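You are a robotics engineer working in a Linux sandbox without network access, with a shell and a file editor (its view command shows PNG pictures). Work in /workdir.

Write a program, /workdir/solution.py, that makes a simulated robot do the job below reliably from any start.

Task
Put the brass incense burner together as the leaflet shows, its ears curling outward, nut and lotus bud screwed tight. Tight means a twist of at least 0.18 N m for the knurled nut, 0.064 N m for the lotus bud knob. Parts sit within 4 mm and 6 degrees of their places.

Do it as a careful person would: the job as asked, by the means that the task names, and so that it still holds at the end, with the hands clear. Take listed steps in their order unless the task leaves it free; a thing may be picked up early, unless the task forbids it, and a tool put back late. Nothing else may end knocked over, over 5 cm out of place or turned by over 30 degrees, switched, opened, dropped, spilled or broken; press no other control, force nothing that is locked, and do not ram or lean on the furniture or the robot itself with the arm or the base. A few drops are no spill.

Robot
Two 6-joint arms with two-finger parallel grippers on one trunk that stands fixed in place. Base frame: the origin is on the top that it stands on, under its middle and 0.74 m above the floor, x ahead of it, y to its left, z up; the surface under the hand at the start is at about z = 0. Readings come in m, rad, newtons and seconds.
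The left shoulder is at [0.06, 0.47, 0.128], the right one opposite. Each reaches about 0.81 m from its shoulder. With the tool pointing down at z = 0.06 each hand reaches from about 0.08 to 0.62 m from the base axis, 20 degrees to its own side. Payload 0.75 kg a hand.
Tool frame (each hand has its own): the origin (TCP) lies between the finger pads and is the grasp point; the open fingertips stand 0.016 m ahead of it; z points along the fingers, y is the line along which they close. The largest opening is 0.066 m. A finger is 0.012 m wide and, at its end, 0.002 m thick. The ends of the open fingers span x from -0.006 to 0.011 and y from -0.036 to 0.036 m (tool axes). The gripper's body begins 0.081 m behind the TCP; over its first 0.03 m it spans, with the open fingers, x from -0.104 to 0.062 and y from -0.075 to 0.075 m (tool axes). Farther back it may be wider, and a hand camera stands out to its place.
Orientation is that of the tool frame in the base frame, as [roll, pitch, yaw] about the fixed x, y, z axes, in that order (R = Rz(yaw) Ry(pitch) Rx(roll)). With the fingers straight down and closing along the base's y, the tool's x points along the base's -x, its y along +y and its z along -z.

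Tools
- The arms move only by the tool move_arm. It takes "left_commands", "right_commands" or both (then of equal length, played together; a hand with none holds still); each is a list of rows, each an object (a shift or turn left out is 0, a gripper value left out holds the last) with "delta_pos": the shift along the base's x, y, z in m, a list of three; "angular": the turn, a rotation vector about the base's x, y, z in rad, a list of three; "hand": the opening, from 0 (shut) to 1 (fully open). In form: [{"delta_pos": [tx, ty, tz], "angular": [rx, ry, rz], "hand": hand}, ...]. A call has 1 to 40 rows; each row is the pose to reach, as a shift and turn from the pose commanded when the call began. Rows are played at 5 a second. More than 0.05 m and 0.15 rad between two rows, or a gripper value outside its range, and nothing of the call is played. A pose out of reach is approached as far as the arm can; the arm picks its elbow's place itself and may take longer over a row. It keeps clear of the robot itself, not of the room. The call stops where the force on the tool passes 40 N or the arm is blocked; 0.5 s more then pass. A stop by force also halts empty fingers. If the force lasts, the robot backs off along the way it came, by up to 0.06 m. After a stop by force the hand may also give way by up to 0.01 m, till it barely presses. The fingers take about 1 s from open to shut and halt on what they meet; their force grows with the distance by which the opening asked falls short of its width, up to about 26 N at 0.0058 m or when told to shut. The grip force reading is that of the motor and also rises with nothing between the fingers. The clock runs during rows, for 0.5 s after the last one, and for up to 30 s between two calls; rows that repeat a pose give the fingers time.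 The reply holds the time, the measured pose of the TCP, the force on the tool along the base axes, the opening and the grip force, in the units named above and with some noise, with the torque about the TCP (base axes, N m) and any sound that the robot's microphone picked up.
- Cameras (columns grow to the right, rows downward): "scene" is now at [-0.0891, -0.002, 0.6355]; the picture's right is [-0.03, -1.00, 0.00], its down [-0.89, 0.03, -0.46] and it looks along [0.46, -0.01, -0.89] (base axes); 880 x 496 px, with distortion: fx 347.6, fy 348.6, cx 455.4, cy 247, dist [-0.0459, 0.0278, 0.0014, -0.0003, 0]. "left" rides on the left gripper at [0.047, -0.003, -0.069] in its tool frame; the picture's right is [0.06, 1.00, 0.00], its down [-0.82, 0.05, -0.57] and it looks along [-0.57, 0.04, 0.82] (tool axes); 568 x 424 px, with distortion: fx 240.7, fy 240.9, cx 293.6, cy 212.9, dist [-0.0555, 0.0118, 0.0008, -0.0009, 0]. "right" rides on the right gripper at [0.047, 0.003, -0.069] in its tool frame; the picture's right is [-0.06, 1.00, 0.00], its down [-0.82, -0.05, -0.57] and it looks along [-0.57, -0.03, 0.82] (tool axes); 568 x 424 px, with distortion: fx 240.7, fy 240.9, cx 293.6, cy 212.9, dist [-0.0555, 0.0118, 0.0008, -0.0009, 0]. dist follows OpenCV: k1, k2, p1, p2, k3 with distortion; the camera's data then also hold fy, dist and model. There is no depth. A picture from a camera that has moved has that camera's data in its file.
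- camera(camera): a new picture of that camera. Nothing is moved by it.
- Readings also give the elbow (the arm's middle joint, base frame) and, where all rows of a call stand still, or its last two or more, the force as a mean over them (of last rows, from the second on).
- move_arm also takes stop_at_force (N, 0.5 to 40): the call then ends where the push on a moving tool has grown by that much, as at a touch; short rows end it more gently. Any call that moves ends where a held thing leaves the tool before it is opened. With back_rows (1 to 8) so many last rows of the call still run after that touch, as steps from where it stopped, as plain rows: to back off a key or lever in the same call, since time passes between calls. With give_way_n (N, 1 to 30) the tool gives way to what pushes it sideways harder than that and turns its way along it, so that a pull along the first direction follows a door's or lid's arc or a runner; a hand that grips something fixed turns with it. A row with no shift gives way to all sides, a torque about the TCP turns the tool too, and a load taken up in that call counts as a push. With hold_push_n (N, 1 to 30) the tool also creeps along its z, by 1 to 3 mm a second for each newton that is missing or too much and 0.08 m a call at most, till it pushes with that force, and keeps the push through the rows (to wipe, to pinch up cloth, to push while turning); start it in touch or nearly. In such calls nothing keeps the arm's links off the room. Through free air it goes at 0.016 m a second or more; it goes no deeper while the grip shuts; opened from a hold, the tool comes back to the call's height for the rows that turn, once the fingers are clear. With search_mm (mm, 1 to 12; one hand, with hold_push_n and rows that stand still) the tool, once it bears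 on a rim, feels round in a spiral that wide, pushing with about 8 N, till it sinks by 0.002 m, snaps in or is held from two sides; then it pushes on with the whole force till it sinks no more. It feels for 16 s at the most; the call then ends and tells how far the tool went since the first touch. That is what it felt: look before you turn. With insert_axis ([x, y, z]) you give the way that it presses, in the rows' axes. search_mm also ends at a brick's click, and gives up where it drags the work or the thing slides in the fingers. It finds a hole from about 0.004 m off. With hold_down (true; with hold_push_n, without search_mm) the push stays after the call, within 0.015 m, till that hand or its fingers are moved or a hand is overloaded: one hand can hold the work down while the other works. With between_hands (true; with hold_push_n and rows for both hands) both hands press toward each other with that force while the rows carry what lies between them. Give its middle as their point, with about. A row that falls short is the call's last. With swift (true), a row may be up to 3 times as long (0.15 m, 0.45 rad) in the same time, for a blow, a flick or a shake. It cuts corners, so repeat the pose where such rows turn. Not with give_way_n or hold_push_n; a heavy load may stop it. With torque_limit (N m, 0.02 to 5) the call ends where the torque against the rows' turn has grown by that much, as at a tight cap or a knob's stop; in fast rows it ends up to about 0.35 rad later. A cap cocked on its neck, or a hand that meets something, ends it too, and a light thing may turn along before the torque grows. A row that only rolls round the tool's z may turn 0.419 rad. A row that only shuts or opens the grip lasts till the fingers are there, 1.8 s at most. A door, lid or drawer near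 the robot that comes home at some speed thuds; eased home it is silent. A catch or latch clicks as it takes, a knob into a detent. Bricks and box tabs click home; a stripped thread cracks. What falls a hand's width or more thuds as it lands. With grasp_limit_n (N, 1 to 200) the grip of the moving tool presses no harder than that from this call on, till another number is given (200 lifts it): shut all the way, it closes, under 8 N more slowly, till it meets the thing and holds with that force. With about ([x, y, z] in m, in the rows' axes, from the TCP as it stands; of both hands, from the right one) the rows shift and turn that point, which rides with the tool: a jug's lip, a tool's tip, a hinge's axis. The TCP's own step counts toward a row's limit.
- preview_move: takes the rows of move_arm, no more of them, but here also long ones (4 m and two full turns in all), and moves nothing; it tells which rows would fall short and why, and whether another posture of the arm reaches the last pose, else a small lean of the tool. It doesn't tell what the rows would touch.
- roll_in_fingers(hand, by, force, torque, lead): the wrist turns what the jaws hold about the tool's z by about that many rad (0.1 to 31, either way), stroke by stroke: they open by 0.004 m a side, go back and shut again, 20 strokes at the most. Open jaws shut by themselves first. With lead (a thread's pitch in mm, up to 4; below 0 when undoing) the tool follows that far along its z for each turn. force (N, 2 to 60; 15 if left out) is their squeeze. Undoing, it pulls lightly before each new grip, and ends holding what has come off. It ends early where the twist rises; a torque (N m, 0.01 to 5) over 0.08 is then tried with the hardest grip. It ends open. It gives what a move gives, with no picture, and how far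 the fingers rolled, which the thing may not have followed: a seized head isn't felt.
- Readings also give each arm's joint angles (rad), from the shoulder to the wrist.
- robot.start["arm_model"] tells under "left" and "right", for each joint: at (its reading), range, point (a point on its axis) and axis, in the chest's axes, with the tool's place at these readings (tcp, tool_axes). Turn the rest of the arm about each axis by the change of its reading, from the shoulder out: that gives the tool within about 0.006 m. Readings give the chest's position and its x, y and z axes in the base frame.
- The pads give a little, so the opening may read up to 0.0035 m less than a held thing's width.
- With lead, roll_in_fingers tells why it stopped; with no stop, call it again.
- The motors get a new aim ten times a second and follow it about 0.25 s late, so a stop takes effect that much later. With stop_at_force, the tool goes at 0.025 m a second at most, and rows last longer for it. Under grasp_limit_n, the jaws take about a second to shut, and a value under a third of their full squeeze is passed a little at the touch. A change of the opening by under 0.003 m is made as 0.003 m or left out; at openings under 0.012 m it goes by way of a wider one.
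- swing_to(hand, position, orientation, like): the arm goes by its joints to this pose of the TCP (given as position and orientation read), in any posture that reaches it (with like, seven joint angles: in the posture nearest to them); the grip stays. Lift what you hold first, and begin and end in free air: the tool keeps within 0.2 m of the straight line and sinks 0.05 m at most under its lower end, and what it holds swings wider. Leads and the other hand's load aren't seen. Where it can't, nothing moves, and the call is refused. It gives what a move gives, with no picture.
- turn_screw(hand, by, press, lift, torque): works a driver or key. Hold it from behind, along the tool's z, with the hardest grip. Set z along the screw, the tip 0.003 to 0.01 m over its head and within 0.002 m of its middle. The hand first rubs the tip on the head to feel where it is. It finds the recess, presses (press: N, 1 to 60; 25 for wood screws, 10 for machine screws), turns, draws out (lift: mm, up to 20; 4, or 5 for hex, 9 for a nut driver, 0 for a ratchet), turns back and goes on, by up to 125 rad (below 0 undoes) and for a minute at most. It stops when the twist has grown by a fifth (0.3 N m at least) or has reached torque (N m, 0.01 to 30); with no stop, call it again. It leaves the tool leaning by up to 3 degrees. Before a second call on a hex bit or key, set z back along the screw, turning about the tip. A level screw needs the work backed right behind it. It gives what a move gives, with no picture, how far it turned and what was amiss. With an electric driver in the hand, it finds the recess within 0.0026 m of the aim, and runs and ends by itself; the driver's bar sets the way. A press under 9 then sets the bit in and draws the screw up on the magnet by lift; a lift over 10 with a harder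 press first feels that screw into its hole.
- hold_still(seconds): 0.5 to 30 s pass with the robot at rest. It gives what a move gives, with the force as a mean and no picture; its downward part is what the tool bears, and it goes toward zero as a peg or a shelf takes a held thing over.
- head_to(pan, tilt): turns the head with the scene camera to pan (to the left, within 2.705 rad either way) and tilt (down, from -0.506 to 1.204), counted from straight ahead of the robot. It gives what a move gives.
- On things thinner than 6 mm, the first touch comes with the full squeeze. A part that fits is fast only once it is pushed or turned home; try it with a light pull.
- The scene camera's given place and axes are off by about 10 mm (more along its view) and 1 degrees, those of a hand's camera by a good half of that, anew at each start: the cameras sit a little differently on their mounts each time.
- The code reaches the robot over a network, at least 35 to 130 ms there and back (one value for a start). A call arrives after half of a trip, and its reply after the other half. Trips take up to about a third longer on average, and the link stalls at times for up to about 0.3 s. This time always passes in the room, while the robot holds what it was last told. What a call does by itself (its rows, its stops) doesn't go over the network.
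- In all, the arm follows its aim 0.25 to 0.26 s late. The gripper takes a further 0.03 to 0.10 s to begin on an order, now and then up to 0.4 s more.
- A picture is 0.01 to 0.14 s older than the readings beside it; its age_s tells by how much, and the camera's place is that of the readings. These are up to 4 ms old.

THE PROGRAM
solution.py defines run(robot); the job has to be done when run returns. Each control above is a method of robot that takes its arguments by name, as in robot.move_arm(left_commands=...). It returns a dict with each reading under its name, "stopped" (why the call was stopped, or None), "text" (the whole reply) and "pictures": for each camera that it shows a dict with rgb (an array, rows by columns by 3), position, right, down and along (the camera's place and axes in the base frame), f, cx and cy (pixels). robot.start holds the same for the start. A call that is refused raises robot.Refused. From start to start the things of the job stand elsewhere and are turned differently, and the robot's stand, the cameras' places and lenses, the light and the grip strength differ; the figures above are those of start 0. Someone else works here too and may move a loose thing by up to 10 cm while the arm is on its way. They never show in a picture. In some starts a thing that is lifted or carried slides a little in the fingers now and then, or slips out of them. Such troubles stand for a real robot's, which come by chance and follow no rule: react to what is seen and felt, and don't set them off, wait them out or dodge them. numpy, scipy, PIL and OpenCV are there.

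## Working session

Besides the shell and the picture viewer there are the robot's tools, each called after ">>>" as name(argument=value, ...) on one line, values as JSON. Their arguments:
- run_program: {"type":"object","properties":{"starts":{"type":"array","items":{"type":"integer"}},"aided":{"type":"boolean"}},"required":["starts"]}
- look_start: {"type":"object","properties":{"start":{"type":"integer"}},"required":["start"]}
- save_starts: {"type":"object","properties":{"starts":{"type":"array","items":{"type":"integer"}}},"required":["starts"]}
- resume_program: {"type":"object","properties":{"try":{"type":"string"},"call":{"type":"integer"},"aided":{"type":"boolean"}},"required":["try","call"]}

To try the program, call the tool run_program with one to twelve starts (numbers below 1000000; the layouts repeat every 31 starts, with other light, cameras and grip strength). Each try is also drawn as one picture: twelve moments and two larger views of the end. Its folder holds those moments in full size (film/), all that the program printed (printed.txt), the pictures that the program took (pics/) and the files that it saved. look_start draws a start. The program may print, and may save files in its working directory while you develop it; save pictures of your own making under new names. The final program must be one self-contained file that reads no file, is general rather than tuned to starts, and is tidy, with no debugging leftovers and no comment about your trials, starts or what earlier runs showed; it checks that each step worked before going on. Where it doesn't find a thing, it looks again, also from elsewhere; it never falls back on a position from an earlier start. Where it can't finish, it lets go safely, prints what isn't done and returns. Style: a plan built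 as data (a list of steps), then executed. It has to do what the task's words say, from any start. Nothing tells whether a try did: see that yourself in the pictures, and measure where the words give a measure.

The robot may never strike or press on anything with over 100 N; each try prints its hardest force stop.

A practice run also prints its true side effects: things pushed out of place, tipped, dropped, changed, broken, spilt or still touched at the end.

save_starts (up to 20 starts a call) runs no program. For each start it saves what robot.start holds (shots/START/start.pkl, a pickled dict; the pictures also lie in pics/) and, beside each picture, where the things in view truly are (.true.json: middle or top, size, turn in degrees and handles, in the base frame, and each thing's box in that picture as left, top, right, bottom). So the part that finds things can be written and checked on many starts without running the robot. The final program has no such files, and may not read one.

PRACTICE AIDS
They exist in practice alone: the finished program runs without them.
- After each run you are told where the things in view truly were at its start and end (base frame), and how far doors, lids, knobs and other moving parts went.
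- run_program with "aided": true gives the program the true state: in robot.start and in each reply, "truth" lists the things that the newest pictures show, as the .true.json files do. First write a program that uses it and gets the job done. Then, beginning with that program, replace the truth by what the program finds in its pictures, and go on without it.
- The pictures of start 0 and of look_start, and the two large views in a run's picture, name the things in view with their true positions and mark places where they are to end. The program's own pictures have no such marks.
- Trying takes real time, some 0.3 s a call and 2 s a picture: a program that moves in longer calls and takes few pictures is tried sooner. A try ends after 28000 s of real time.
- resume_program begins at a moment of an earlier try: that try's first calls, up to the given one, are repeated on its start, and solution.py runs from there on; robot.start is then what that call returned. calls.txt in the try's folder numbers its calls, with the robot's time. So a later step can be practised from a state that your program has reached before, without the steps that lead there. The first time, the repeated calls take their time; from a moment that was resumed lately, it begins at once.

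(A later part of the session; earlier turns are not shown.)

```bash
cd /workdir; cat src/f_belief.py src/h_grips.py src/i_plan.py
```

```text
# ---------------------------------------------------------------- what is known, and how well

def cross_matrix(a):
    return np.cross(np.eye(3), a)


class Belief:
    """One Kalman filter over the errors of both arms, their cameras and all things."""

    def __init__(self):
        self.covariance, self.members = np.zeros((0, 0)), []

    def enrol(self, member, covariance):
        first = len(self.covariance)
        self.covariance = block_diag(self.covariance, covariance)
        self.members.append(member)
        return slice(first, len(self.covariance))

    def columns(self, slot, slope):
        out = np.zeros((6, len(self.covariance)))
        out[:, slot] = slope
        return out

    def loosen(self, slot, covariance, keep=1.0):
        """Keeps a share of what is known about these errors, and adds new doubt."""
        self.covariance[slot] *= keep
        self.covariance[:, slot] *= keep
        self.covariance[slot, slot] += covariance

    def doubt(self, slope):
        return slope @ self.covariance @ slope.T

    def surprise(self, slope, departure, noise):
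        return departure @ np.linalg.solve(self.doubt(slope) + noise, departure)

    def update(self, slope, departure, noise):
        gain = self.covariance @ slope.T @ np.linalg.inv(self.doubt(slope) + noise)
        self.covariance -= gain @ slope @ self.covariance
        self.covariance = (self.covariance + self.covariance.T) / 2
        for member in self.members:
            member.correct(gain[member.slot] @ departure)


class Body:
    """Something with an uncertain pose that rides on a parent: an arm, another body, or None for the table."""

    def __init__(self, belief):
        self.belief, self.slot = belief, belief.enrol(self, np.zeros((6, 6)))
        self.parent = self.local = None

    def put(self, parent, local, covariance):
        self.parent, self.local = parent, local
        self.belief.loosen(self.slot, covariance, keep=0)

    @property
    def ground(self):
        return self.parent.frame if self.parent else np.eye(4)

    @property
    def frame(self):
        return self.ground @ self.local

    @property
    def pivot(self):
        return np.zeros(3) if isinstance(self.parent, Arm) else self.local[:3, 3]

    def own_slope(self, point):
        axes, lever = self.ground[:3, :3], point - place(self.ground, self.pivot)
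        return np.block([[axes, -cross_matrix(lever) @ axes], [0 * axes, axes]])

    def slope(self, point):
        """How all errors shift a point that rides with the body, and turn it."""
        return self.belief.columns(self.slot, self.own_slope(point)) + (self.parent.slope(point) if self.parent else 0)

    def correct(self, change):
        if self.local is not None:
            self.local = shifted(turned(self.local, change[3:], self.pivot), change[:3])

# ---------------------------------------------------------------- how each part lies and is held

def tool_at(position, yaw, pitch=0.0):
    """The tool pointing down, or by pitch toward yaw; it closes across that direction."""
    return pose(position, about(2, yaw) @ about(1, np.pi - np.asarray(pitch)))


@dataclass
class Grip:
    """The tool's pose in a part's frame, the width that it shuts to (0 for any), and how wide it opens for that."""
    frame: np.ndarray
    width: float
    opening: float
    cost: float


def grips(point, width, pitches, yaws=(0,), depth=8, aside=2, room=26, cost=0.0, best=0):
    """Grips that put a point of the part (mm) between the pads, this far ahead of the TCP and beside it."""
    return [Grip(tool_at(np.array(point) * MM, np.radians(yaw), np.radians(pitch)) @ pose([-aside * MM, 0, -depth * MM]),
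                 width * MM, min((width + room) * MM, FULL_OPENING), cost + min(abs(pitch - best) / 45, 1) ** 2)
            for yaw in yaws for pitch in pitches]


def rim_grips():
    return [replace(grip, frame=pose(rotation=about(2, np.radians(angle))) @ grip.frame)
            for angle in (45, 68, 90, 112, 135) for grip in grips((48.1, 0, 51), 3.8, (-25, 0, 25), (90, -90), room=24)]


@dataclass(eq=False)
class Kind:
    """A sort of part. Rests are the ways it can be laid on the table, fallen those that it may only fall in,
    and makeshift those to let it go in when nothing else will do. Haze is the share by which a fit may misjudge
    its distance, swell the share by which it looks larger than its shape."""
    shape: Shape
    symmetry: int
    grips: tuple
    rests: tuple = (np.eye(4),)
    fallen: tuple = ()
    makeshift: tuple = ()
    haze: float = 0.008
    swell: float = 0.0
    rest_cost: float = 0.0

    def __post_init__(self):
        self.round = self.symmetry > 2
        self.spins = pose(rotation=about(2, np.arange(self.symmetry) * 2 * np.pi / self.symmetry))

    def yaws(self, rest, count):
        """The turns about the upright that make a difference to this way of lying."""
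        return np.arange(1 if self.round and abs(rest[2, 2]) > 0.99 else count) * 2 * np.pi / count


def small_part_grips(height, width, length):
    """From above on the axis for screwing, at a slant for standing it up, and by its ends where there is no room."""
    by_ends = pose(length / 2 * MM * UP, about(0, np.pi / 2))
    return (grips((0, 0, height), width, [0], depth=5, aside=0)
            + grips((0, 0, height), width, (-135, -112, -90, -68, -46, -40, 45, 51, 57, 68, 90, 112, 135), depth=9)
            + [replace(grip, frame=by_ends @ grip.frame) for grip in grips((0, 0, 0), length, [0], room=20, cost=3)])


def ear_grips():
    """By its faces, also when it stands on its back; or by its edges, which is all that it offers when it lies flat."""
    by_faces = [grip for yaw, cost in ((0, 0), (180, 1.5)) for grip in grips((2, 0, 38), 7.6, (-45, *LEANS), [yaw], depth=6, cost=cost)]
    by_faces += grips((3, 0, 38), 7.6, (-104, -80, -55), depth=11, aside=4, cost=4)
    blade, curl = pose([1.3 * MM, 0, 33 * MM], about(1, np.radians(7.5))), pose([24 * MM, 0, 74.4 * MM], about(1, np.radians(95)))
    return by_faces + [replace(grip, frame=at @ grip.frame) for at, width, cost in ((blade, 13.1, 5), (curl, 21.6, 8))
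                       for pitch, depth in ((45, 15), (90, 13))
                       for grip in grips((0, 0, 0), width, (-pitch, pitch), (90, -90), depth, aside=4, room=20, cost=cost)]


def body_grips(height, width, depth=8):
    """From above for carrying, and at a slant for standing it up again."""
    return grips((0, 0, height), width, LEANS, depth=depth) + grips((0, 0, height), width, (-60, -45, 60), depth=depth, cost=3)


LEANS = (-30, -15, 0, 15, 30, 45)
ON_SHOULDER = lying((32.7, 33.8), (3, 71))
KINDS = {
    "foot": Kind(FOOT, 16, grips((0, 0, 40), 8, LEANS, room=30)),
    "bowl": Kind(BOWL, 2, rim_grips(), swell=0.005),
    "stand": Kind(STAND, 2, []),
    "neck": Kind(NECK, 16, grips((0, 0, 24), 57, LEANS)),
    "lid": Kind(LID, 16, body_grips(57, 22) + grips((0, 0, 57), 22, (-92, -78, 78, 92), depth=10, cost=3), swell=0.022,
                fallen=[lying((36, 3), (32.7, 33.8)), ON_SHOULDER], makeshift=[grounded(LID, about(1, 0.4)), ON_SHOULDER]),
    "cup": Kind(CUP, 16, body_grips(32, 55), fallen=[lying((22.9, 3.7), (27.5, 22))], swell=0.02),
    "stem": Kind(STEM, 16, body_grips(18, 50.4, 5), fallen=[lying((25.2, 14), (25.2, 22))], swell=0.023),
    "nut": Kind(NUT, 16, small_part_grips(28.5, 26.6, 39), [lying((13.3, 0), (13.3, 39)), np.eye(4)], [upside_down(39)], haze=0.02),
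    "bud": Kind(BUD, 16, small_part_grips(18.5, 27, 41), [lying((13.3, 0), (13.3, 42)), np.eye(4)], haze=0.06, swell=0.01),
    "ear": Kind(EAR, 1, ear_grips(), [flat(1), flat(-1), *[grounded(EAR, about(1, tilt)) for tilt in np.radians([68, -104])]],
                haze=0.015, rest_cost=12),
}


class Thing(Body):
    """A part, or the ears' stand: its parent is what it sits on, or the arm that holds it.
    Its hollows are the seats that it may have dropped into, each a support and a pose on that."""

    def __init__(self, belief, name):
        super().__init__(belief)
        self.name, self.kind = name, KINDS[name.split()[-1]]
        self.shape, self.grip, self.failed = self.kind.shape, None, []
        self.inspected, self.seated, self.hollows = True, False, []

    @property
    def middle(self):
        return place(self.frame, self.shape.middle)

    @property
    def solid(self):
        return self.shape.at(self.frame)

    @property
    def root(self):
        return self.parent.root if isinstance(self.parent, Thing) else self

    @property
    def on_burner(self):
        return self.parent is not None and self.root.name == "foot" and not self.grip

    @property
    def freedom(self):
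        """How it may have moved unseen."""
        if self.grip:
            return spread([2.5, 1, 3], [3, 5, 3])
        if self.parent:
            return spread(1.5, [1.5, 1.5, 3])
        return spread([5, 5, 0.5], [0.3, 0.3, 6])

    def lay(self, frame, shift, rotation):
        self.put(None, frame, spread([shift, shift, 0.3], [0.2, 0.2, rotation]))

# ---------------------------------------------------------------- keeping clear, and choosing grips and ways

FINGER_POINTS = np.array([(x, side * y, z) for z, x0, x1, thick in ((15, -3, 9, 3), (-5, -10, 14, 8), (-30, -18, 20, 18), (-58, -27, 28, 28))
                          for x in (x0, x1) for y in (0, thick) for side in (1, -1)]) * MM
FINGER_SIDES = np.tile([[0, 0.5, 0], [0, -0.5, 0]], (len(FINGER_POINTS) // 2, 1))
HAND_POINTS = np.array([(x, y, -81) for x in (-35, 40) for y in (-75, -38, 0, 38, 75)]
                       + [(x, y, -111) for x in (-35, 40) for y in (-75, 75)] + [(0, -75, -81), (0, 75, -81)]
                       + [(x, y, z) for y in (-25, 25) for x, z in ((-70, -85), (-104, -85), (-115, -125), (58, -60), (62, -81),
                                                                   (62, -110), (40, -160), (-60, -160), (30, -210), (-30, -210))]) * MM
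ROBOT_COLUMNS = np.array([(0, 0, 0.05, 0.06), *[(x, 0, 0.04, 0.8) for x in (0, -0.05, -0.1)],
                          *[(x, y, radius, top) for y in (-0.47, 0.47)
                            for x, radius, top in ((0.06, 0.112, 0.008), (0.06, 0.09, 0.1), (0.06, 0.065, 0.18), (-0.08, 0.08, 0.05))]])
SPOTS = np.array([(x, y, 0) for x in np.arange(0.0, 0.5, 0.025) for y in np.arange(-0.45, 0.451, 0.025)])
BACK_OFF = 0.04
HOP_COST = 3.0
ELBOW_ROOM = 0.19
JOINT_STEP = np.array([0.06, 0.06, 0.07, 0.1, 0.1, 0.11])


def columns_of(shape):
    """Upright cylinders (x, y, radius, top) that cover a shape."""
    found = []
    for hull in shape.hulls:
        centre = (hull.min(0) + hull.max(0))[:2] / 2
        found.append((*centre, max(np.linalg.norm(hull[:, :2] - centre, axis=1).max(), 0.012), hull[:, 2].max()))
    kept = []
    for x, y, radius, top in sorted(found, key=lambda column: -column[2] - column[3]):
        if not any(np.hypot(x - a, y - b) + radius < r + 5 * MM and top < t + 3 * MM for a, b, r, t in kept):
            kept.append((x, y, radius, top))
    return np.array(kept)


def clearance(points, columns):
    """For each set of points, its least distance from the columns."""
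    least = np.full(points.shape[:-2], np.inf)
    for x, y, radius, top in columns:
        distance = np.maximum(np.hypot(points[..., 0] - x, points[..., 1] - y) - radius, points[..., 2] - top)
        least = np.minimum(least, distance.min(-1))
    return least


def room_at(spots, columns):
    return clearance(spots[:, None] - UP, columns)


def arm_clearance(arm, postures, opening, columns, touchable=()):
    """How far hand and forearm keep from table and columns; the fingers may go among the touchable ones."""
    links = arm.links(postures)
    hand = place(links[5], HAND_POINTS)
    tips = place(links[5], FINGER_POINTS + FINGER_SIDES * np.asarray(opening)[..., None, None])
    forearm = place(links[3], np.outer([0, -0.07, -0.14, -0.21, -0.28], UP))
    return np.min([clearance(hand, [*columns, *touchable]), hand[..., 2].min(-1) + 3 * MM, clearance(tips, columns) + 4 * MM,
                   3 * tips[..., 2].min(-1) + 8 * MM, clearance(forearm, [*columns, *touchable]) - 0.03], 0)


def arm_columns(arm):
    """Columns that cover a hand and its forearm where they are."""
    links = arm.links(arm.posture)
    hand = place(links[5], np.array([(0, 0, -10), (0, 0, -95), (-75, 0, -100), (45, 0, -85), (0, 0, -170)]) * MM)
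    points = np.r_[hand, place(links[3], np.outer([0, -0.1, -0.2], UP))]
    radii = [0.04, 0.08, 0.045, 0.03, 0.06, 0.04, 0.04, 0.04]
    return [(x, y, radius, z + radius) for (x, y, z), radius in zip(points, radii)]


def tight_cost(room):
    return np.where(room < 3 * MM, np.inf, (np.maximum(0.03 - room, 0) / 0.012) ** 2 + 20 * ramp(room, 7 * MM, 4 * MM))


def stretch_cost(q):
    """A nearly straight arm reads its own friction as a great force, and stops for it."""
    return (np.maximum(0.95 - q[..., 2], 0) / 0.12) ** 2


def posture_cost(q):
    margin = np.minimum(q - JOINT_LOW, JOINT_HIGH - q)
    cost = (np.maximum(1 - margin / [0.2, 0.2, 0.6, 0.5, 0.3, 0.4], 0) ** 2).sum(-1) + 0.03 * q[..., 5] ** 2 + 0.15 * q[..., 3] ** 2
    return np.where(margin.min(-1) < -0.02, np.inf, cost + stretch_cost(q) + 20 * ramp(margin.min(-1), 0.06, 0.02))


def backed_off(tools, distance=BACK_OFF):
    """Where the hand waits before it takes a thing, and after it has let go."""
    return shifted(tools, unit(UP - tools[..., :3, 2]) * distance)


def cheapest(index, costs, size):
    """The least cost for each value of the index."""
    out = np.full(size, np.inf)
    np.minimum.at(out, index, costs)
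    return out


@dataclass
class Options:
    """Ways to hold a thing: in which of the poses asked, by which arm and grip, spun to which frame, at what cost."""
    state: np.ndarray
    hold: np.ndarray
    spin: np.ndarray
    frame: np.ndarray
    cost: np.ndarray


@dataclass
class Move:
    """One carry: who holds the thing how, its frame before and after, and whether that is its goal."""
    arm: Arm
    grip: Grip
    start: np.ndarray
    end: np.ndarray
    final: bool
    cost: float


class Planner:
    """Chooses arm and grip and, where one grip cannot do it all, the places to set a thing down on the way."""

    def __init__(self, arms, thing, columns, burner, spots=SPOTS):
        self.arms, self.thing, self.columns, self.burner, self.spots = arms, thing, list(columns), list(burner), spots
        self.present_grip = thing.grip and replace(thing.grip, frame=inverse(thing.local))
        self.grips = thing.kind.grips + ([self.present_grip] if thing.grip else [])
        self.holds = [(arm, grip) for arm in arms for grip in self.grips]

    def options(self, frames, lift=0.04, on_burner=False, upright=False):
        held = np.array([grip.frame for grip in self.grips])
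        opening, extra = np.array([(grip.opening, grip.cost) for grip in self.grips]).T
        spun = frames[:, None] @ self.thing.kind.spins
        upward = np.einsum("sni,gij->sngj", spun[..., 2, :3], held[:, :3, :3])
        state, spin, grip = np.nonzero((upward[..., 2] < (-0.99 if upright else -0.5)) & (abs(upward[..., 1]) < 0.25))
        tools, found = spun[state, spin] @ held[grip], []
        obstacles = (self.columns, self.burner) if on_burner else (self.columns + self.burner, [])
        for k, arm in enumerate(self.arms):
            postures = arm.backward(np.array([tools, backed_off(tools), shifted(tools, lift * UP)]))
            cost = posture_cost(postures).max(0) + extra[grip]
            ok = np.isfinite(cost)
            cost[ok] += tight_cost(arm_clearance(arm, postures[0, ok], opening[grip[ok]], *obstacles))
            ok = np.isfinite(cost)
            found.append((state[ok], k * len(held) + grip[ok], spin[ok], spun[state[ok], spin[ok]], cost[ok]))
        return Options(*map(np.concatenate, zip(*found)))

    def starts(self):
        """The ways to take the thing from where it is; those near a grip that failed cost more."""
        thing = self.thing
        if thing.grip:
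            hold = (self.arms.index(thing.parent) + 1) * len(self.grips) - 1
            return Options(*np.array([[0], [hold], [0]]), thing.frame[None], np.zeros(1))
        starts = self.options(thing.frame[None], on_burner=thing.on_burner)
        for k, (hold, frame) in enumerate(zip(starts.hold, starts.frame)):
            arm, grip = self.holds[hold]
            starts.cost[k] += 3 * sum(arm is other and gap(frame @ grip.frame, tool)[1] < 0.3 for other, tool in thing.failed)
        return starts

    def direct_costs(self, goals, lift):
        """For each goal on the burner, the cost of carrying the thing there in one grip."""
        starts, ends = self.starts(), self.options(goals, lift, on_burner=True)
        return cheapest(ends.state, ends.cost + cheapest(starts.hold, starts.cost, len(self.holds))[ends.hold], len(goals))

    def slide(self, goal):
        """The best way to draw the thing straight over the table to a goal, or as far toward it as one grip goes.
        It has to be pushed by the flat of a pad, or it would slip out sideways."""
        start, spins, shares = self.thing.frame, self.thing.kind.spins, np.linspace(0, 1, 9)
        frames, shift = between(start, goal, shares), (goal - start)[:3, 3]
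        ways = self.options(frames, lift=0)
        costs = np.full((len(shares), len(self.holds), len(spins)), np.inf)
        costs[ways.state, ways.hold, ways.spin] = ways.cost + 30 * (ways.frame[:, :3, 0] @ unit(shift)) ** 2
        left = np.where(shares < 1, HOP_COST + 40 * (1 - shares) * np.linalg.norm(shift), 0)
        costs = np.maximum.accumulate(costs)[3:] + left[3:, None, None]
        stop, hold, spin = np.unravel_index(costs.argmin(), costs.shape)
        return Move(*self.holds[hold], start @ spins[spin], frames[3 + stop] @ spins[spin], True, costs.min())

    def drag(self):
        """The best way to draw a cornered thing into the open, pinched across in whatever way it lies."""
        thing, columns = self.thing, self.columns + self.burner
        yaw, pitch, depth = np.array(list(product(np.arange(24) * np.pi / 12, np.linspace(-1, 1, 7), (0.009, 0.013)))).T
        tools = tool_at(thing.middle, yaw, pitch) @ pose(np.outer(-depth, UP))
        openings = 2 * abs(place(inverse(tools), thing.solid.corners)[..., 1]).max(-1) + 0.01
        shifts = np.linspace(0, 0.09, 4)[:, None, None] * about(2, np.arange(16) * np.pi / 8)[:, :, 0]
        lanes = thing.middle + shifts
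        room = room_at(lanes.reshape(-1, 3), columns).reshape(4, -1)
        off_table = np.linalg.norm(lanes[-1, :, None, :2] - self.spots[:, :2], axis=2).min(1) > 0.03
        lane_costs = np.where(off_table | (room.min(0) < min(room[0, 0], 0.03)), np.inf, 60 * np.maximum(0.11 - room[-1], 0))
        ways = shifted(tools[:, None, None], shifts)
        costs = []
        for arm in self.arms:
            postures = arm.backward(ways)
            hand_room = arm_clearance(arm, postures, np.minimum(openings + 0.006, FULL_OPENING)[:, None, None], columns)
            own = posture_cost(arm.backward(backed_off(tools))) + 400 * depth - 3.6 + np.where(openings > FULL_OPENING, np.inf, 0)
            costs.append((posture_cost(postures) + tight_cost(hand_room)).max(1) + own[:, None] + lane_costs)
        k, tool, lane = np.unravel_index(np.argmin(costs), np.shape(costs))
        grip = Grip(inverse(thing.frame) @ tools[tool], 0, min(openings[tool] + 0.006, FULL_OPENING), 0)
        return Move(self.arms[k], grip, thing.frame, shifted(thing.frame, shifts[-1, lane]), False, np.min(costs))

    def rests(self, *more_ways):
        """Poses on free spots of the table, and what each costs."""
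        kind, spots = self.thing.kind, self.spots
        ways = [(pose(rotation=about(2, yaw)) @ rest, kind.rest_cost + 12 * (k >= len(kind.rests)))
                for k, rest in enumerate((*kind.rests, *kind.makeshift, *more_ways)) for yaw in kind.yaws(rest, 8)]
        lies, extra = map(np.array, zip(*ways))
        room = room_at(spots, self.columns + self.burner) - np.linalg.norm(place(lies, kind.shape.corners)[..., :2], axis=2).max()
        cost = tight_cost(room - 6 * MM) + abs(spots[:, 1]) + 10 * np.maximum(0.08 - room, 0)
        if self.burner:
            cost += 60 * np.maximum(ELBOW_ROOM - np.linalg.norm(spots[:, :2] - self.burner[0][:2], axis=1), 0)
        best = np.argsort(cost + 4 * abs(spots[:, 1]))[:min(np.isfinite(cost).sum(), 1500 // len(lies))]
        return (pose(spots[best])[:, None] @ lies).reshape(-1, 4, 4), (cost[best, None] + extra).ravel()

    def choose(self, goals, costs, **manner):
        """The first move on the cheapest way to one of the goals."""
        starts, ends = self.starts(), self.options(goals, **manner)
        hold, frame, cost = ends.hold, ends.frame, ends.cost + costs[ends.state]
        onward = cheapest(hold, cost, len(self.holds))
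        if not (starts.cost + onward[starts.hold] < 1.5 * HOP_COST).any():
            frames, spot_costs = self.rests()
            rests = self.options(frames)
            retaken = rests.cost + np.array([np.inf if grip is self.present_grip else 0 for _, grip in self.holds])[rests.hold]
            for _ in range(3):
                further = cheapest(rests.state, retaken + onward[rests.hold], len(frames)) + spot_costs + HOP_COST
                via = rests.cost + further[rests.state]
                onward = np.minimum(onward, cheapest(rests.hold, via, len(self.holds)))
            hold, frame, cost = np.r_[hold, rests.hold], np.r_[frame, rests.frame], np.r_[cost, via]
        total = starts.cost + onward[starts.hold]
        if not np.isfinite(total).any():
            raise Trouble(f"no way to bring the {self.thing.name} to its place")
        first = total.argmin()
        last = np.where(hold == starts.hold[first], cost, np.inf).argmin()
        return Move(*self.holds[starts.hold[first]], starts.frame[first], frame[last], last < len(ends.hold), total[first])


def route(arm, goal, opening, columns):
    """True postures that take the arm, and what it holds, to a pose past all columns."""
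    def raised(frame, height):
        return np.clip(arm.backward(shifted(frame, max(height - frame[2, 3], 0) * UP)), JOINT_LOW + 0.05, JOINT_HIGH - 0.05)

    start, best = arm.frame, (np.inf, None)
    load = place(arm.load.local, arm.load.shape.corners[::3]) if arm.load else np.zeros((1, 3))
    for height in (0, 0.1, 0.13, 0.16, 0.19, 0.22, 0.26, 0.3, 0.34):
        first, last = raised(start, height), raised(goal, height)
        middle = (first + last) / 2
        drawn_in = arm.backward(tool_at(arm.shoulder * [1, 1, 0] + [0.28 * np.cos(middle[0]), 0.28 * np.sin(middle[0]), height],
                                        middle[0] - middle[5]))
        for corners in ([first, last], [first, middle + [0, -0.25, 0.3, 0, -0.05, 0], last], [first, drawn_in, last]):
            corners = [arm.posture, *corners, arm.backward(goal)]
            postures = np.concatenate([np.linspace(a, b, int((abs(b - a) / JOINT_STEP).max()) + 2)[1:]
                                       for a, b in zip(corners, corners[1:]) if abs(b - a).max() > 0.005] or [corners[-1:]])
            carried = place(arm.forward(postures), load)
            room = np.min([arm_clearance(arm, postures, opening, columns), clearance(carried, columns), carried[..., 2].min(-1)], 0)
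            cost = 3 * height + (0.05 + (np.maximum(0.03 - room, 0) / 0.012) ** 3 + 0.2 * stretch_cost(postures)).sum()
            if cost < best[0] and within_limits(postures):
                best = cost, postures
    if best[1] is None:
        raise Trouble(f"the {arm.side} arm finds no way there")
    return best[1]
```

```bash
cd /workdir; cat src/j_world.py
```

```text
# ---------------------------------------------------------------- seeing where things are

LARGE_TO_SMALL = ("foot", "bowl", "stand", "neck", "lid", "cup", "stem", "nut", "bud")
FAINT_FIT, GOOD_FIT, SURE_FIT = 0.15, 0.25, 0.35
PARKING = {"left": np.array([0.28, 0.42, 0.24]), "right": np.array([0.28, -0.42, 0.24])}


class World:
    """The arms and the things, and the looking that keeps track of them."""

    def __init__(self, robot):
        self.robot, self.belief = robot, Belief()
        self.arms = [Arm(robot, side, self.belief) for side in ARM_BASES]
        self.things = {name: Thing(self.belief, name) for name in (*LARGE_TO_SMALL, "first ear", "second ear")}
        for name, local in zip(("first ear", "second ear"), IN_STAND):
            self.things[name].put(self.things["stand"], local, spread([0.6, 0.6, 0.3], 1.5))
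        self.head, self.working_arm = robot.start["head pan, tilt"], self.arms[0]
        self.look_alikes = [self.things["nut"], self.things["bud"]]
        self.scene_mount, self.table, self.leaflet, self.missing = None, None, np.zeros((0, 4)), []

    def known(self):
        return [thing for thing in self.things.values() if thing.root.local is not None]

    def columns(self, things):
        solids = [STAND_IN_BLOCKS.at(thing.frame) if thing.name == "stand" else thing.solid for thing in things]
        return [column for solid in solids for column in columns_of(solid)]

    def obstacles(self, *without):
        """Columns for all that stands on the table: those of everything else, and those of the burner."""
        things = [thing for thing in self.known() if thing not in without and not thing.grip]
        burner = [thing for thing in things if thing.root.name == "foot"]
        loose = [thing for thing in things if thing not in burner]
        return [*ROBOT_COLUMNS, *self.leaflet, *self.columns(loose)], self.columns(burner)

    def inset(self, points):
        """How far points lie inside the table's edges."""
        return -(points[..., :2] @ self.table[:, :2].T + self.table[:, 2]).max(-1)

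    def planner(self, thing):
        return Planner(self.arms, thing, *self.obstacles(thing), SPOTS[self.inset(SPOTS) > 0.08])

    def other(self, arm):
        return self.arms[arm is self.arms[0]]

    def in_way_of(self, arm):
        loose, burner = self.obstacles()
        return loose + burner + ([] if self.is_parked(self.other(arm)) else arm_columns(self.other(arm)))

    def travel(self, arm, goal, opening=None):
        arm.follow(route(arm, goal, opening or arm.width, self.in_way_of(arm)), opening)

    def is_parked(self, arm):
        return np.linalg.norm(arm.frame[:3, 3] - PARKING[arm.side]) < 0.05

    def park(self, arm):
        spot = PARKING[arm.side]
        if not self.is_parked(arm):
            keep = arm.load and shifted(arm.frame, spot - arm.frame[:3, 3])
            self.travel(arm, keep if keep is not None and np.isfinite(posture_cost(arm.backward(keep))) else tool_at(spot, 0))

    # ------------------------------------------------------------ close looks

    def calibrate(self, arm):
        """Finds how the hand's camera sits, from where it sees its own fingers."""
        view = arm.view("robot")
        fit = Fit(view, FingerOutline(arm.width), arm.frame, spread(6, 0.5)).run()
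        if fit.quality > 0.3:
            departure, noise = fit.evidence()
            point = arm.frame[:3, 3]
            self.belief.update(arm.slope(point) - arm.camera.slope(point), departure, noise + spread(0.4, 0.5))
        return fit.quality > 0.3

    def neighbours(self, thing, riders=False):
        near = [other.solid for other in self.known() if other is not thing and not (riders and other.root is thing)
                and (other.grip or np.linalg.norm((other.middle - thing.middle)[:2]) < 0.11)]
        return sum(near[1:], near[0]) if near else None

    def sight_line(self, arm, thing):
        """How all errors show in the thing's pose as this hand's camera sees it."""
        return thing.slope(thing.middle) - arm.camera.slope(thing.middle)

    def fit(self, arm, view, thing):
        """Fits a thing where it is expected; one that is held and fits badly may have swung round between the pads."""
        loose, others = thing.own_slope(thing.middle), self.neighbours(thing)
        covariance = 1.5 * self.belief.doubt(self.sight_line(arm, thing)) + loose @ thing.freedom @ loose.T + spread(1, 1)
        fit = Fit(view, thing.shape, thing.frame, covariance, others).run()
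        if thing.grip and fit.quality < SURE_FIT:
            angles = np.radians(np.outer([13, -13], range(1, 4 if thing.kind.round else 6))).ravel()
            swings = [turned(thing.local, [0, angle, 0], 7 * MM * UP) for angle in angles]
            swung = max((Fit(view, thing.shape, thing.ground @ local, covariance, others).run(4) for local in swings),
                        key=lambda other: other.merit)
            if swung.quality > max(SURE_FIT, fit.quality + 0.12):
                thing.put(thing.parent, inverse(thing.ground) @ swung.expected, thing.freedom)
                return swung
        return fit

    def evidence(self, thing, fit):
        """A fit's departure and its noise; the model's own faults show most in distance, and in a small part's tilt."""
        departure, noise = fit.evidence()
        sight = np.r_[thing.middle - fit.view.eye, 0, 0, 0]
        size = np.linalg.norm(thing.shape.corners - thing.shape.middle, axis=1).max()
        return departure + thing.kind.swell * sight, noise + spread(0.25, 0.04 / size) + thing.kind.haze ** 2 * np.outer(sight, sight)

    def learn(self, arm, thing, fit):
        """Takes in a fit; one that surprises means that the thing has moved, or that the fit is wrong."""
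        slope = self.sight_line(arm, thing)
        departure, noise = self.evidence(thing, fit)
        surprise = self.belief.surprise(slope, departure, noise)
        if surprise > 20:
            carried_off = not thing.grip and np.linalg.norm(fit.departure(fit.frame)[:3]) > 0.015
            if carried_off or fit.quality < SURE_FIT:
                return False
            self.belief.loosen(thing.slot, thing.freedom * min(surprise / 60, 1))
            if not thing.grip:
                arm.unsettle(0.9)
        self.belief.update(slope, departure, noise)
        return True

    def look(self, arm, *things, stuff="parts", least=GOOD_FIT):
        """Fits these things in a new picture of the hand's camera. Returns those that were seen."""
        view, seen = arm.view(stuff), []
        for thing in things:
            left, right = (fingers(hand.width).at(hand.frame) for hand in self.arms)
            view.frame, view.screen = arm.camera.frame, left + right
            fit = self.fit(arm, view, thing)
            if fit.quality > least and fit.count > 25 and self.learn(arm, thing, fit):
                seen.append(thing)
        return seen

    def lose(self, thing):
        """Notes a thing as one to look for, and returns the trouble to raise."""
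        if thing not in self.missing:
            self.missing.append(thing)
            thing.hollows += [(thing.parent, thing.local)] if isinstance(thing.parent, Thing) else []
        return Trouble(f"the {thing.name} is not where it was")

    def see(self, arm, *things, least=GOOD_FIT):
        seen = self.look(arm, *things, least=least)
        for thing in things:
            if thing not in seen:
                raise self.lose(thing.root)

    def shows(self, arm, tool, things):
        """How many edge points of these things the hand's camera would see from a pose."""
        view = View(self.robot.start["pictures"][arm.side], tool @ arm.camera.local)
        screen = fingers(arm.width).at(tool)
        screen = screen + arm.load.shape.at(tool @ arm.load.local) if arm.load else screen
        points = np.concatenate([thing.solid.edges(view.eye, 5 * MM)[0] for thing in things])
        return (view.is_open(view.pixels(points)) * (screen.last_hit(points, unit(view.eye - points)) < 0)).sum()

    def go_to_see(self, point, arms=None, across=0 * UP):
        """Brings a hand over a point, so that a given direction runs across its picture. Returns its arm."""
        tools = np.array([tool_at(point, yaw, pitch) @ pose([-0.03, 0, -0.085])
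                          for yaw in np.arange(12) * np.pi / 6 for pitch in (-0.3, 0, 0.3, 0.6)])
        loose, burner = self.obstacles()
        costs = []
        for arm in arms or self.arms:
            postures = arm.backward(tools)
            room = arm_clearance(arm, postures, FULL_OPENING, loose + burner)
            costs.append(posture_cost(postures) + tight_cost(room - 0.015) + 3 * (tools[:, :3, 0] @ across) ** 2
                         + 100 * bool(arm.load) + 0.5 * (arm is not self.working_arm))
        if not np.isfinite(costs).any():
            raise Trouble("no hand gets there to look")
        k, best = np.unravel_index(np.argmin(costs), np.shape(costs))
        arm = self.take_turn((arms or self.arms)[k])
        self.travel(arm, tools[best], None if arm.load else FULL_OPENING)
        return arm

    def post_watcher(self, worker, frame):
        """Brings the free hand to where its camera sees a place along the worker's line of closing. Returns its arm."""
        arm = self.other(worker)
        yaw, distance, slant, askance = (grid.ravel() for grid in np.meshgrid(
            np.arange(24) * np.pi / 12, (0.19, 0.22, 0.25, 0.28), (0.45, 0.6), (-0.4, 0, 0.4)))
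        sights = (about(2, yaw) @ about(1, slant))[:, :, 0]
        axes = about(2, yaw + askance) @ about(1, np.pi / 2 + slant + 0.22)
        tools = pose(frame[:3, 3] - sights * distance[:, None] - axes @ arm.mount[:3, 3], axes)
        postures = arm.backward(tools)
        costs = (posture_cost(postures) + tight_cost(arm_clearance(arm, postures, FULL_OPENING, self.in_way_of(arm)) - 0.01)
                 + 8 * (sights @ np.cross(worker.frame[:3, 1], UP)) ** 2 + 12 * np.maximum(sights @ frame[:3, 0] - 0.4, 0)
                 + 25 * distance + slant + abs(askance))
        if arm.load or not np.isfinite(costs).any():
            return None
        self.travel(arm, tools[costs.argmin()], FULL_OPENING)
        return arm

    def take_turn(self, arm):
        """Only one arm works over the table at a time."""
        self.park(self.other(arm))
        self.working_arm = arm
        return arm

    def inspect(self, thing):
        """Tells from close by which way a part lies, and whether it is that part or its look-alike."""
        arm = self.go_to_see(thing.middle)
        view, middle, fits = arm.view(), thing.middle, []
        covariance = 1.5 * self.belief.doubt(self.sight_line(arm, thing)) + spread([5, 5, 1], [1, 1, 25])
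        alike = [other for other in self.look_alikes if other.parent is None] if thing in self.look_alikes else [thing]
        for other in alike:
            for rest in (*other.kind.rests, *other.kind.fallen):
                for yaw in other.kind.yaws(rest, 4):
                    frame = pose(rotation=about(2, yaw + heading(thing.frame @ inverse(rest)))) @ rest
                    frame = shifted(frame, (middle - place(frame, other.shape.middle)) * [1, 1, 0])
                    fit = Fit(view, other.shape, frame, covariance, self.neighbours(thing)).run(4, np.radians([-30, 0, 30]))
                    fits.append((fit.merit + 1.5 * view.contrast(other.shape, fit.frame) + 0.05 * (other is thing), fit, other))
        _, fit, other = max(fits, key=lambda found: found[0])
        if fit.quality < FAINT_FIT:
            raise self.lose(thing)
        if other is not thing:
            thing.lay(other.frame, 5, 30)
        fit.expected = turned(fit.expected, fit.departure(fit.frame)[5] * UP, place(fit.expected, other.shape.middle))
        other.lay(fit.expected, 5, 10)
        other.inspected = True
        self.learn(arm, other, fit)
        if other is not thing:
            raise Trouble(f"the {other.name} was taken for the {thing.name}")

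    def find_sockets(self):
        """The bowl may have turned unseen: its round body tells nothing of that, so the sockets are sought all round."""
        bowl = self.things["bowl"]
        arm = self.go_to_see(bowl.middle + 0.07 * UP, across=bowl.frame[:3, 0])
        self.see(arm, bowl)
        view, basin = arm.view(), BASIN.at(bowl.frame)
        fits = [Fit(view, SOCKETS, frame, spread(0.5, [0.3, 0.3, 4]), basin)
                for frame in bowl.frame @ pose(rotation=about(2, np.radians(np.arange(-90, 90, 6))))]
        for fit in fits:
            fit.settle(fit.frame, fit.edges(fit.frame), (6, 4, 3, 2))
        fit = max(fits, key=lambda other: other.quality)
        if fit.quality < GOOD_FIT:
            raise self.lose(bowl.root)
        bowl.root.local = turned(bowl.root.local, heading(inverse(bowl.frame) @ fit.frame) * UP, bowl.middle)
        self.belief.loosen(bowl.root.slot, spread(0, [0, 0, 2]))
        self.see(arm, bowl)

    def look_in_hollows(self, thing):
        """Tells whether a thing that slipped out has dropped into a seat."""
        while thing.hollows:
            support, local = thing.hollows.pop()
            frame, spot = thing.frame, support.frame @ local
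            arm = self.go_to_see(place(spot, thing.shape.middle) + 0.03 * UP, across=spot[:3, 0] * (not thing.kind.round))
            self.look(arm, support)
            thing.put(support, local, spread(1, 2))
            if self.fit(arm, arm.view(), thing).quality > SURE_FIT and self.look(arm, thing):
                thing.seated = thing.on_burner
                return True
            thing.lay(frame, 5, 30)
        return False

    # ------------------------------------------------------------ surveys of the table

    def scene_view(self, pan=0.0):
        """A picture of the head's camera, whose place is corrected by the robot's own base plates."""
        if pan:
            self.robot.head_to(pan=self.head[0] + pan, tilt=min(self.head[1], 1.2))
        picture = self.robot.camera(camera="scene")["pictures"]["scene"]
        if pan:
            self.robot.head_to(pan=self.head[0], tilt=min(self.head[1], 1.2))
        frame = camera_pose(picture)
        if self.scene_mount is None:
            others = sum((TURRET.at(base) for base in ARM_BASES.values()), Shape(box(-60, 0, 60, 61, 62)))
            fit = Fit(View(picture, stuff="robot"), LANDMARKS, np.eye(4), spread([10, 10, 16], 0.9), others).run()
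            self.scene_mount = inverse(frame) @ inverse(fit.frame) @ frame
        return View(picture, frame @ self.scene_mount)

    def viewpoints(self):
        for arm in self.arms:
            self.park(arm)
        for pan in (0, 0.5, -0.5):
            yield self.scene_view(pan)
        for x, y in ((0.3, 0.1), (0.3, -0.1), (0.12, 0.2), (0.12, -0.2), (0.35, 0.3), (0.35, -0.3)):
            yield self.go_to_see(np.array([x, y, 0.17])).view()

    def note_leaflet(self, middle, back, half):
        along = np.outer(np.linspace(-half + 0.02, half - 0.02, 9), [-back[1], back[0]])
        self.leaflet = [(*point, radius, top) for behind, radius, top in ((0.035, 0.04, 0.13), (0.09, 0.065, 0.27))
                        for point in middle + behind * back + along]

    def note_gone(self, survey):
        """A thing has gone where the bare table shows in its place."""
        for thing in self.known():
            if thing.parent is None and survey.bare_share(thing.shape, thing.frame) > 0.75:
                self.lose(thing)

    def survey(self, view):
        """What a view shows on the table besides the things whose places are known."""
        survey = Survey(view)
        if self.table is None:
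            self.table = survey.table_edges()
        if survey.leaflet and not len(self.leaflet):
            self.note_leaflet(*survey.leaflet)
        for thing in self.known():
            if thing.root not in self.missing:
                survey.explain(thing.shape, thing.frame)
        return survey

    def take_stock(self):
        self.note_gone(Survey(self.scene_view()))
        self.find()

    def find(self):
        """Looks over the table, from one place after another, until all that is missing is found."""
        for view in self.viewpoints() if self.missing else ():
            survey = self.survey(view)
            self.missing = [thing for thing in self.missing if not (self.pick_out(survey, thing) or self.look_in_hollows(thing))]
            if not self.missing:
                return
        if self.missing:
            raise Trouble(f"the {self.missing[0].name} is not to be seen")

    def pick_out(self, survey, thing):
        riders = [other for other in self.things.values() if other is not thing and other.root is thing]
        if thing.local is None:
            thing.local, first = np.eye(4), True
        else:
            first = False
        shape = sum((other.shape.at(inverse(thing.frame) @ other.frame) for other in riders), thing.shape)
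        kind = KINDS["bowl"] if self.things["bowl"] in riders else thing.kind
        rests, fallen = (thing.kind.rests[:1], []) if first or riders else (thing.kind.rests, thing.kind.fallen)
        found = [(score - 0.08 * odd, frame, odd) for odd, ways in enumerate((rests, fallen)) for rest in ways
                 for score, frame in survey.candidates(shape, rest, kind.yaws(rest, 16 if kind.round else 48))]
        score, frame, odd = max(found, key=lambda match: match[0], default=(0, None, 0))
        if score < 0.6:
            thing.local = None if first else thing.local
            return False
        survey.explain(shape, frame)
        if riders and not first and (frame[:3, 0] @ thing.frame[:3, 0]) < 0:
            frame = frame @ HALF_TURN
        unmoved = not first and np.linalg.norm(place(frame, thing.shape.middle) - thing.middle) < 0.01
        if unmoved:
            # The fault lay with the hand that missed it, or it lies otherwise than it seems to.
            self.working_arm.unsettle(0.8, first=0)
        thing.lay(frame, 4, 10)
        thing.hollows.clear()
        thing.inspected, thing.seated = len(thing.kind.rests) == 1 and not (odd or unmoved), False
        return True
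```

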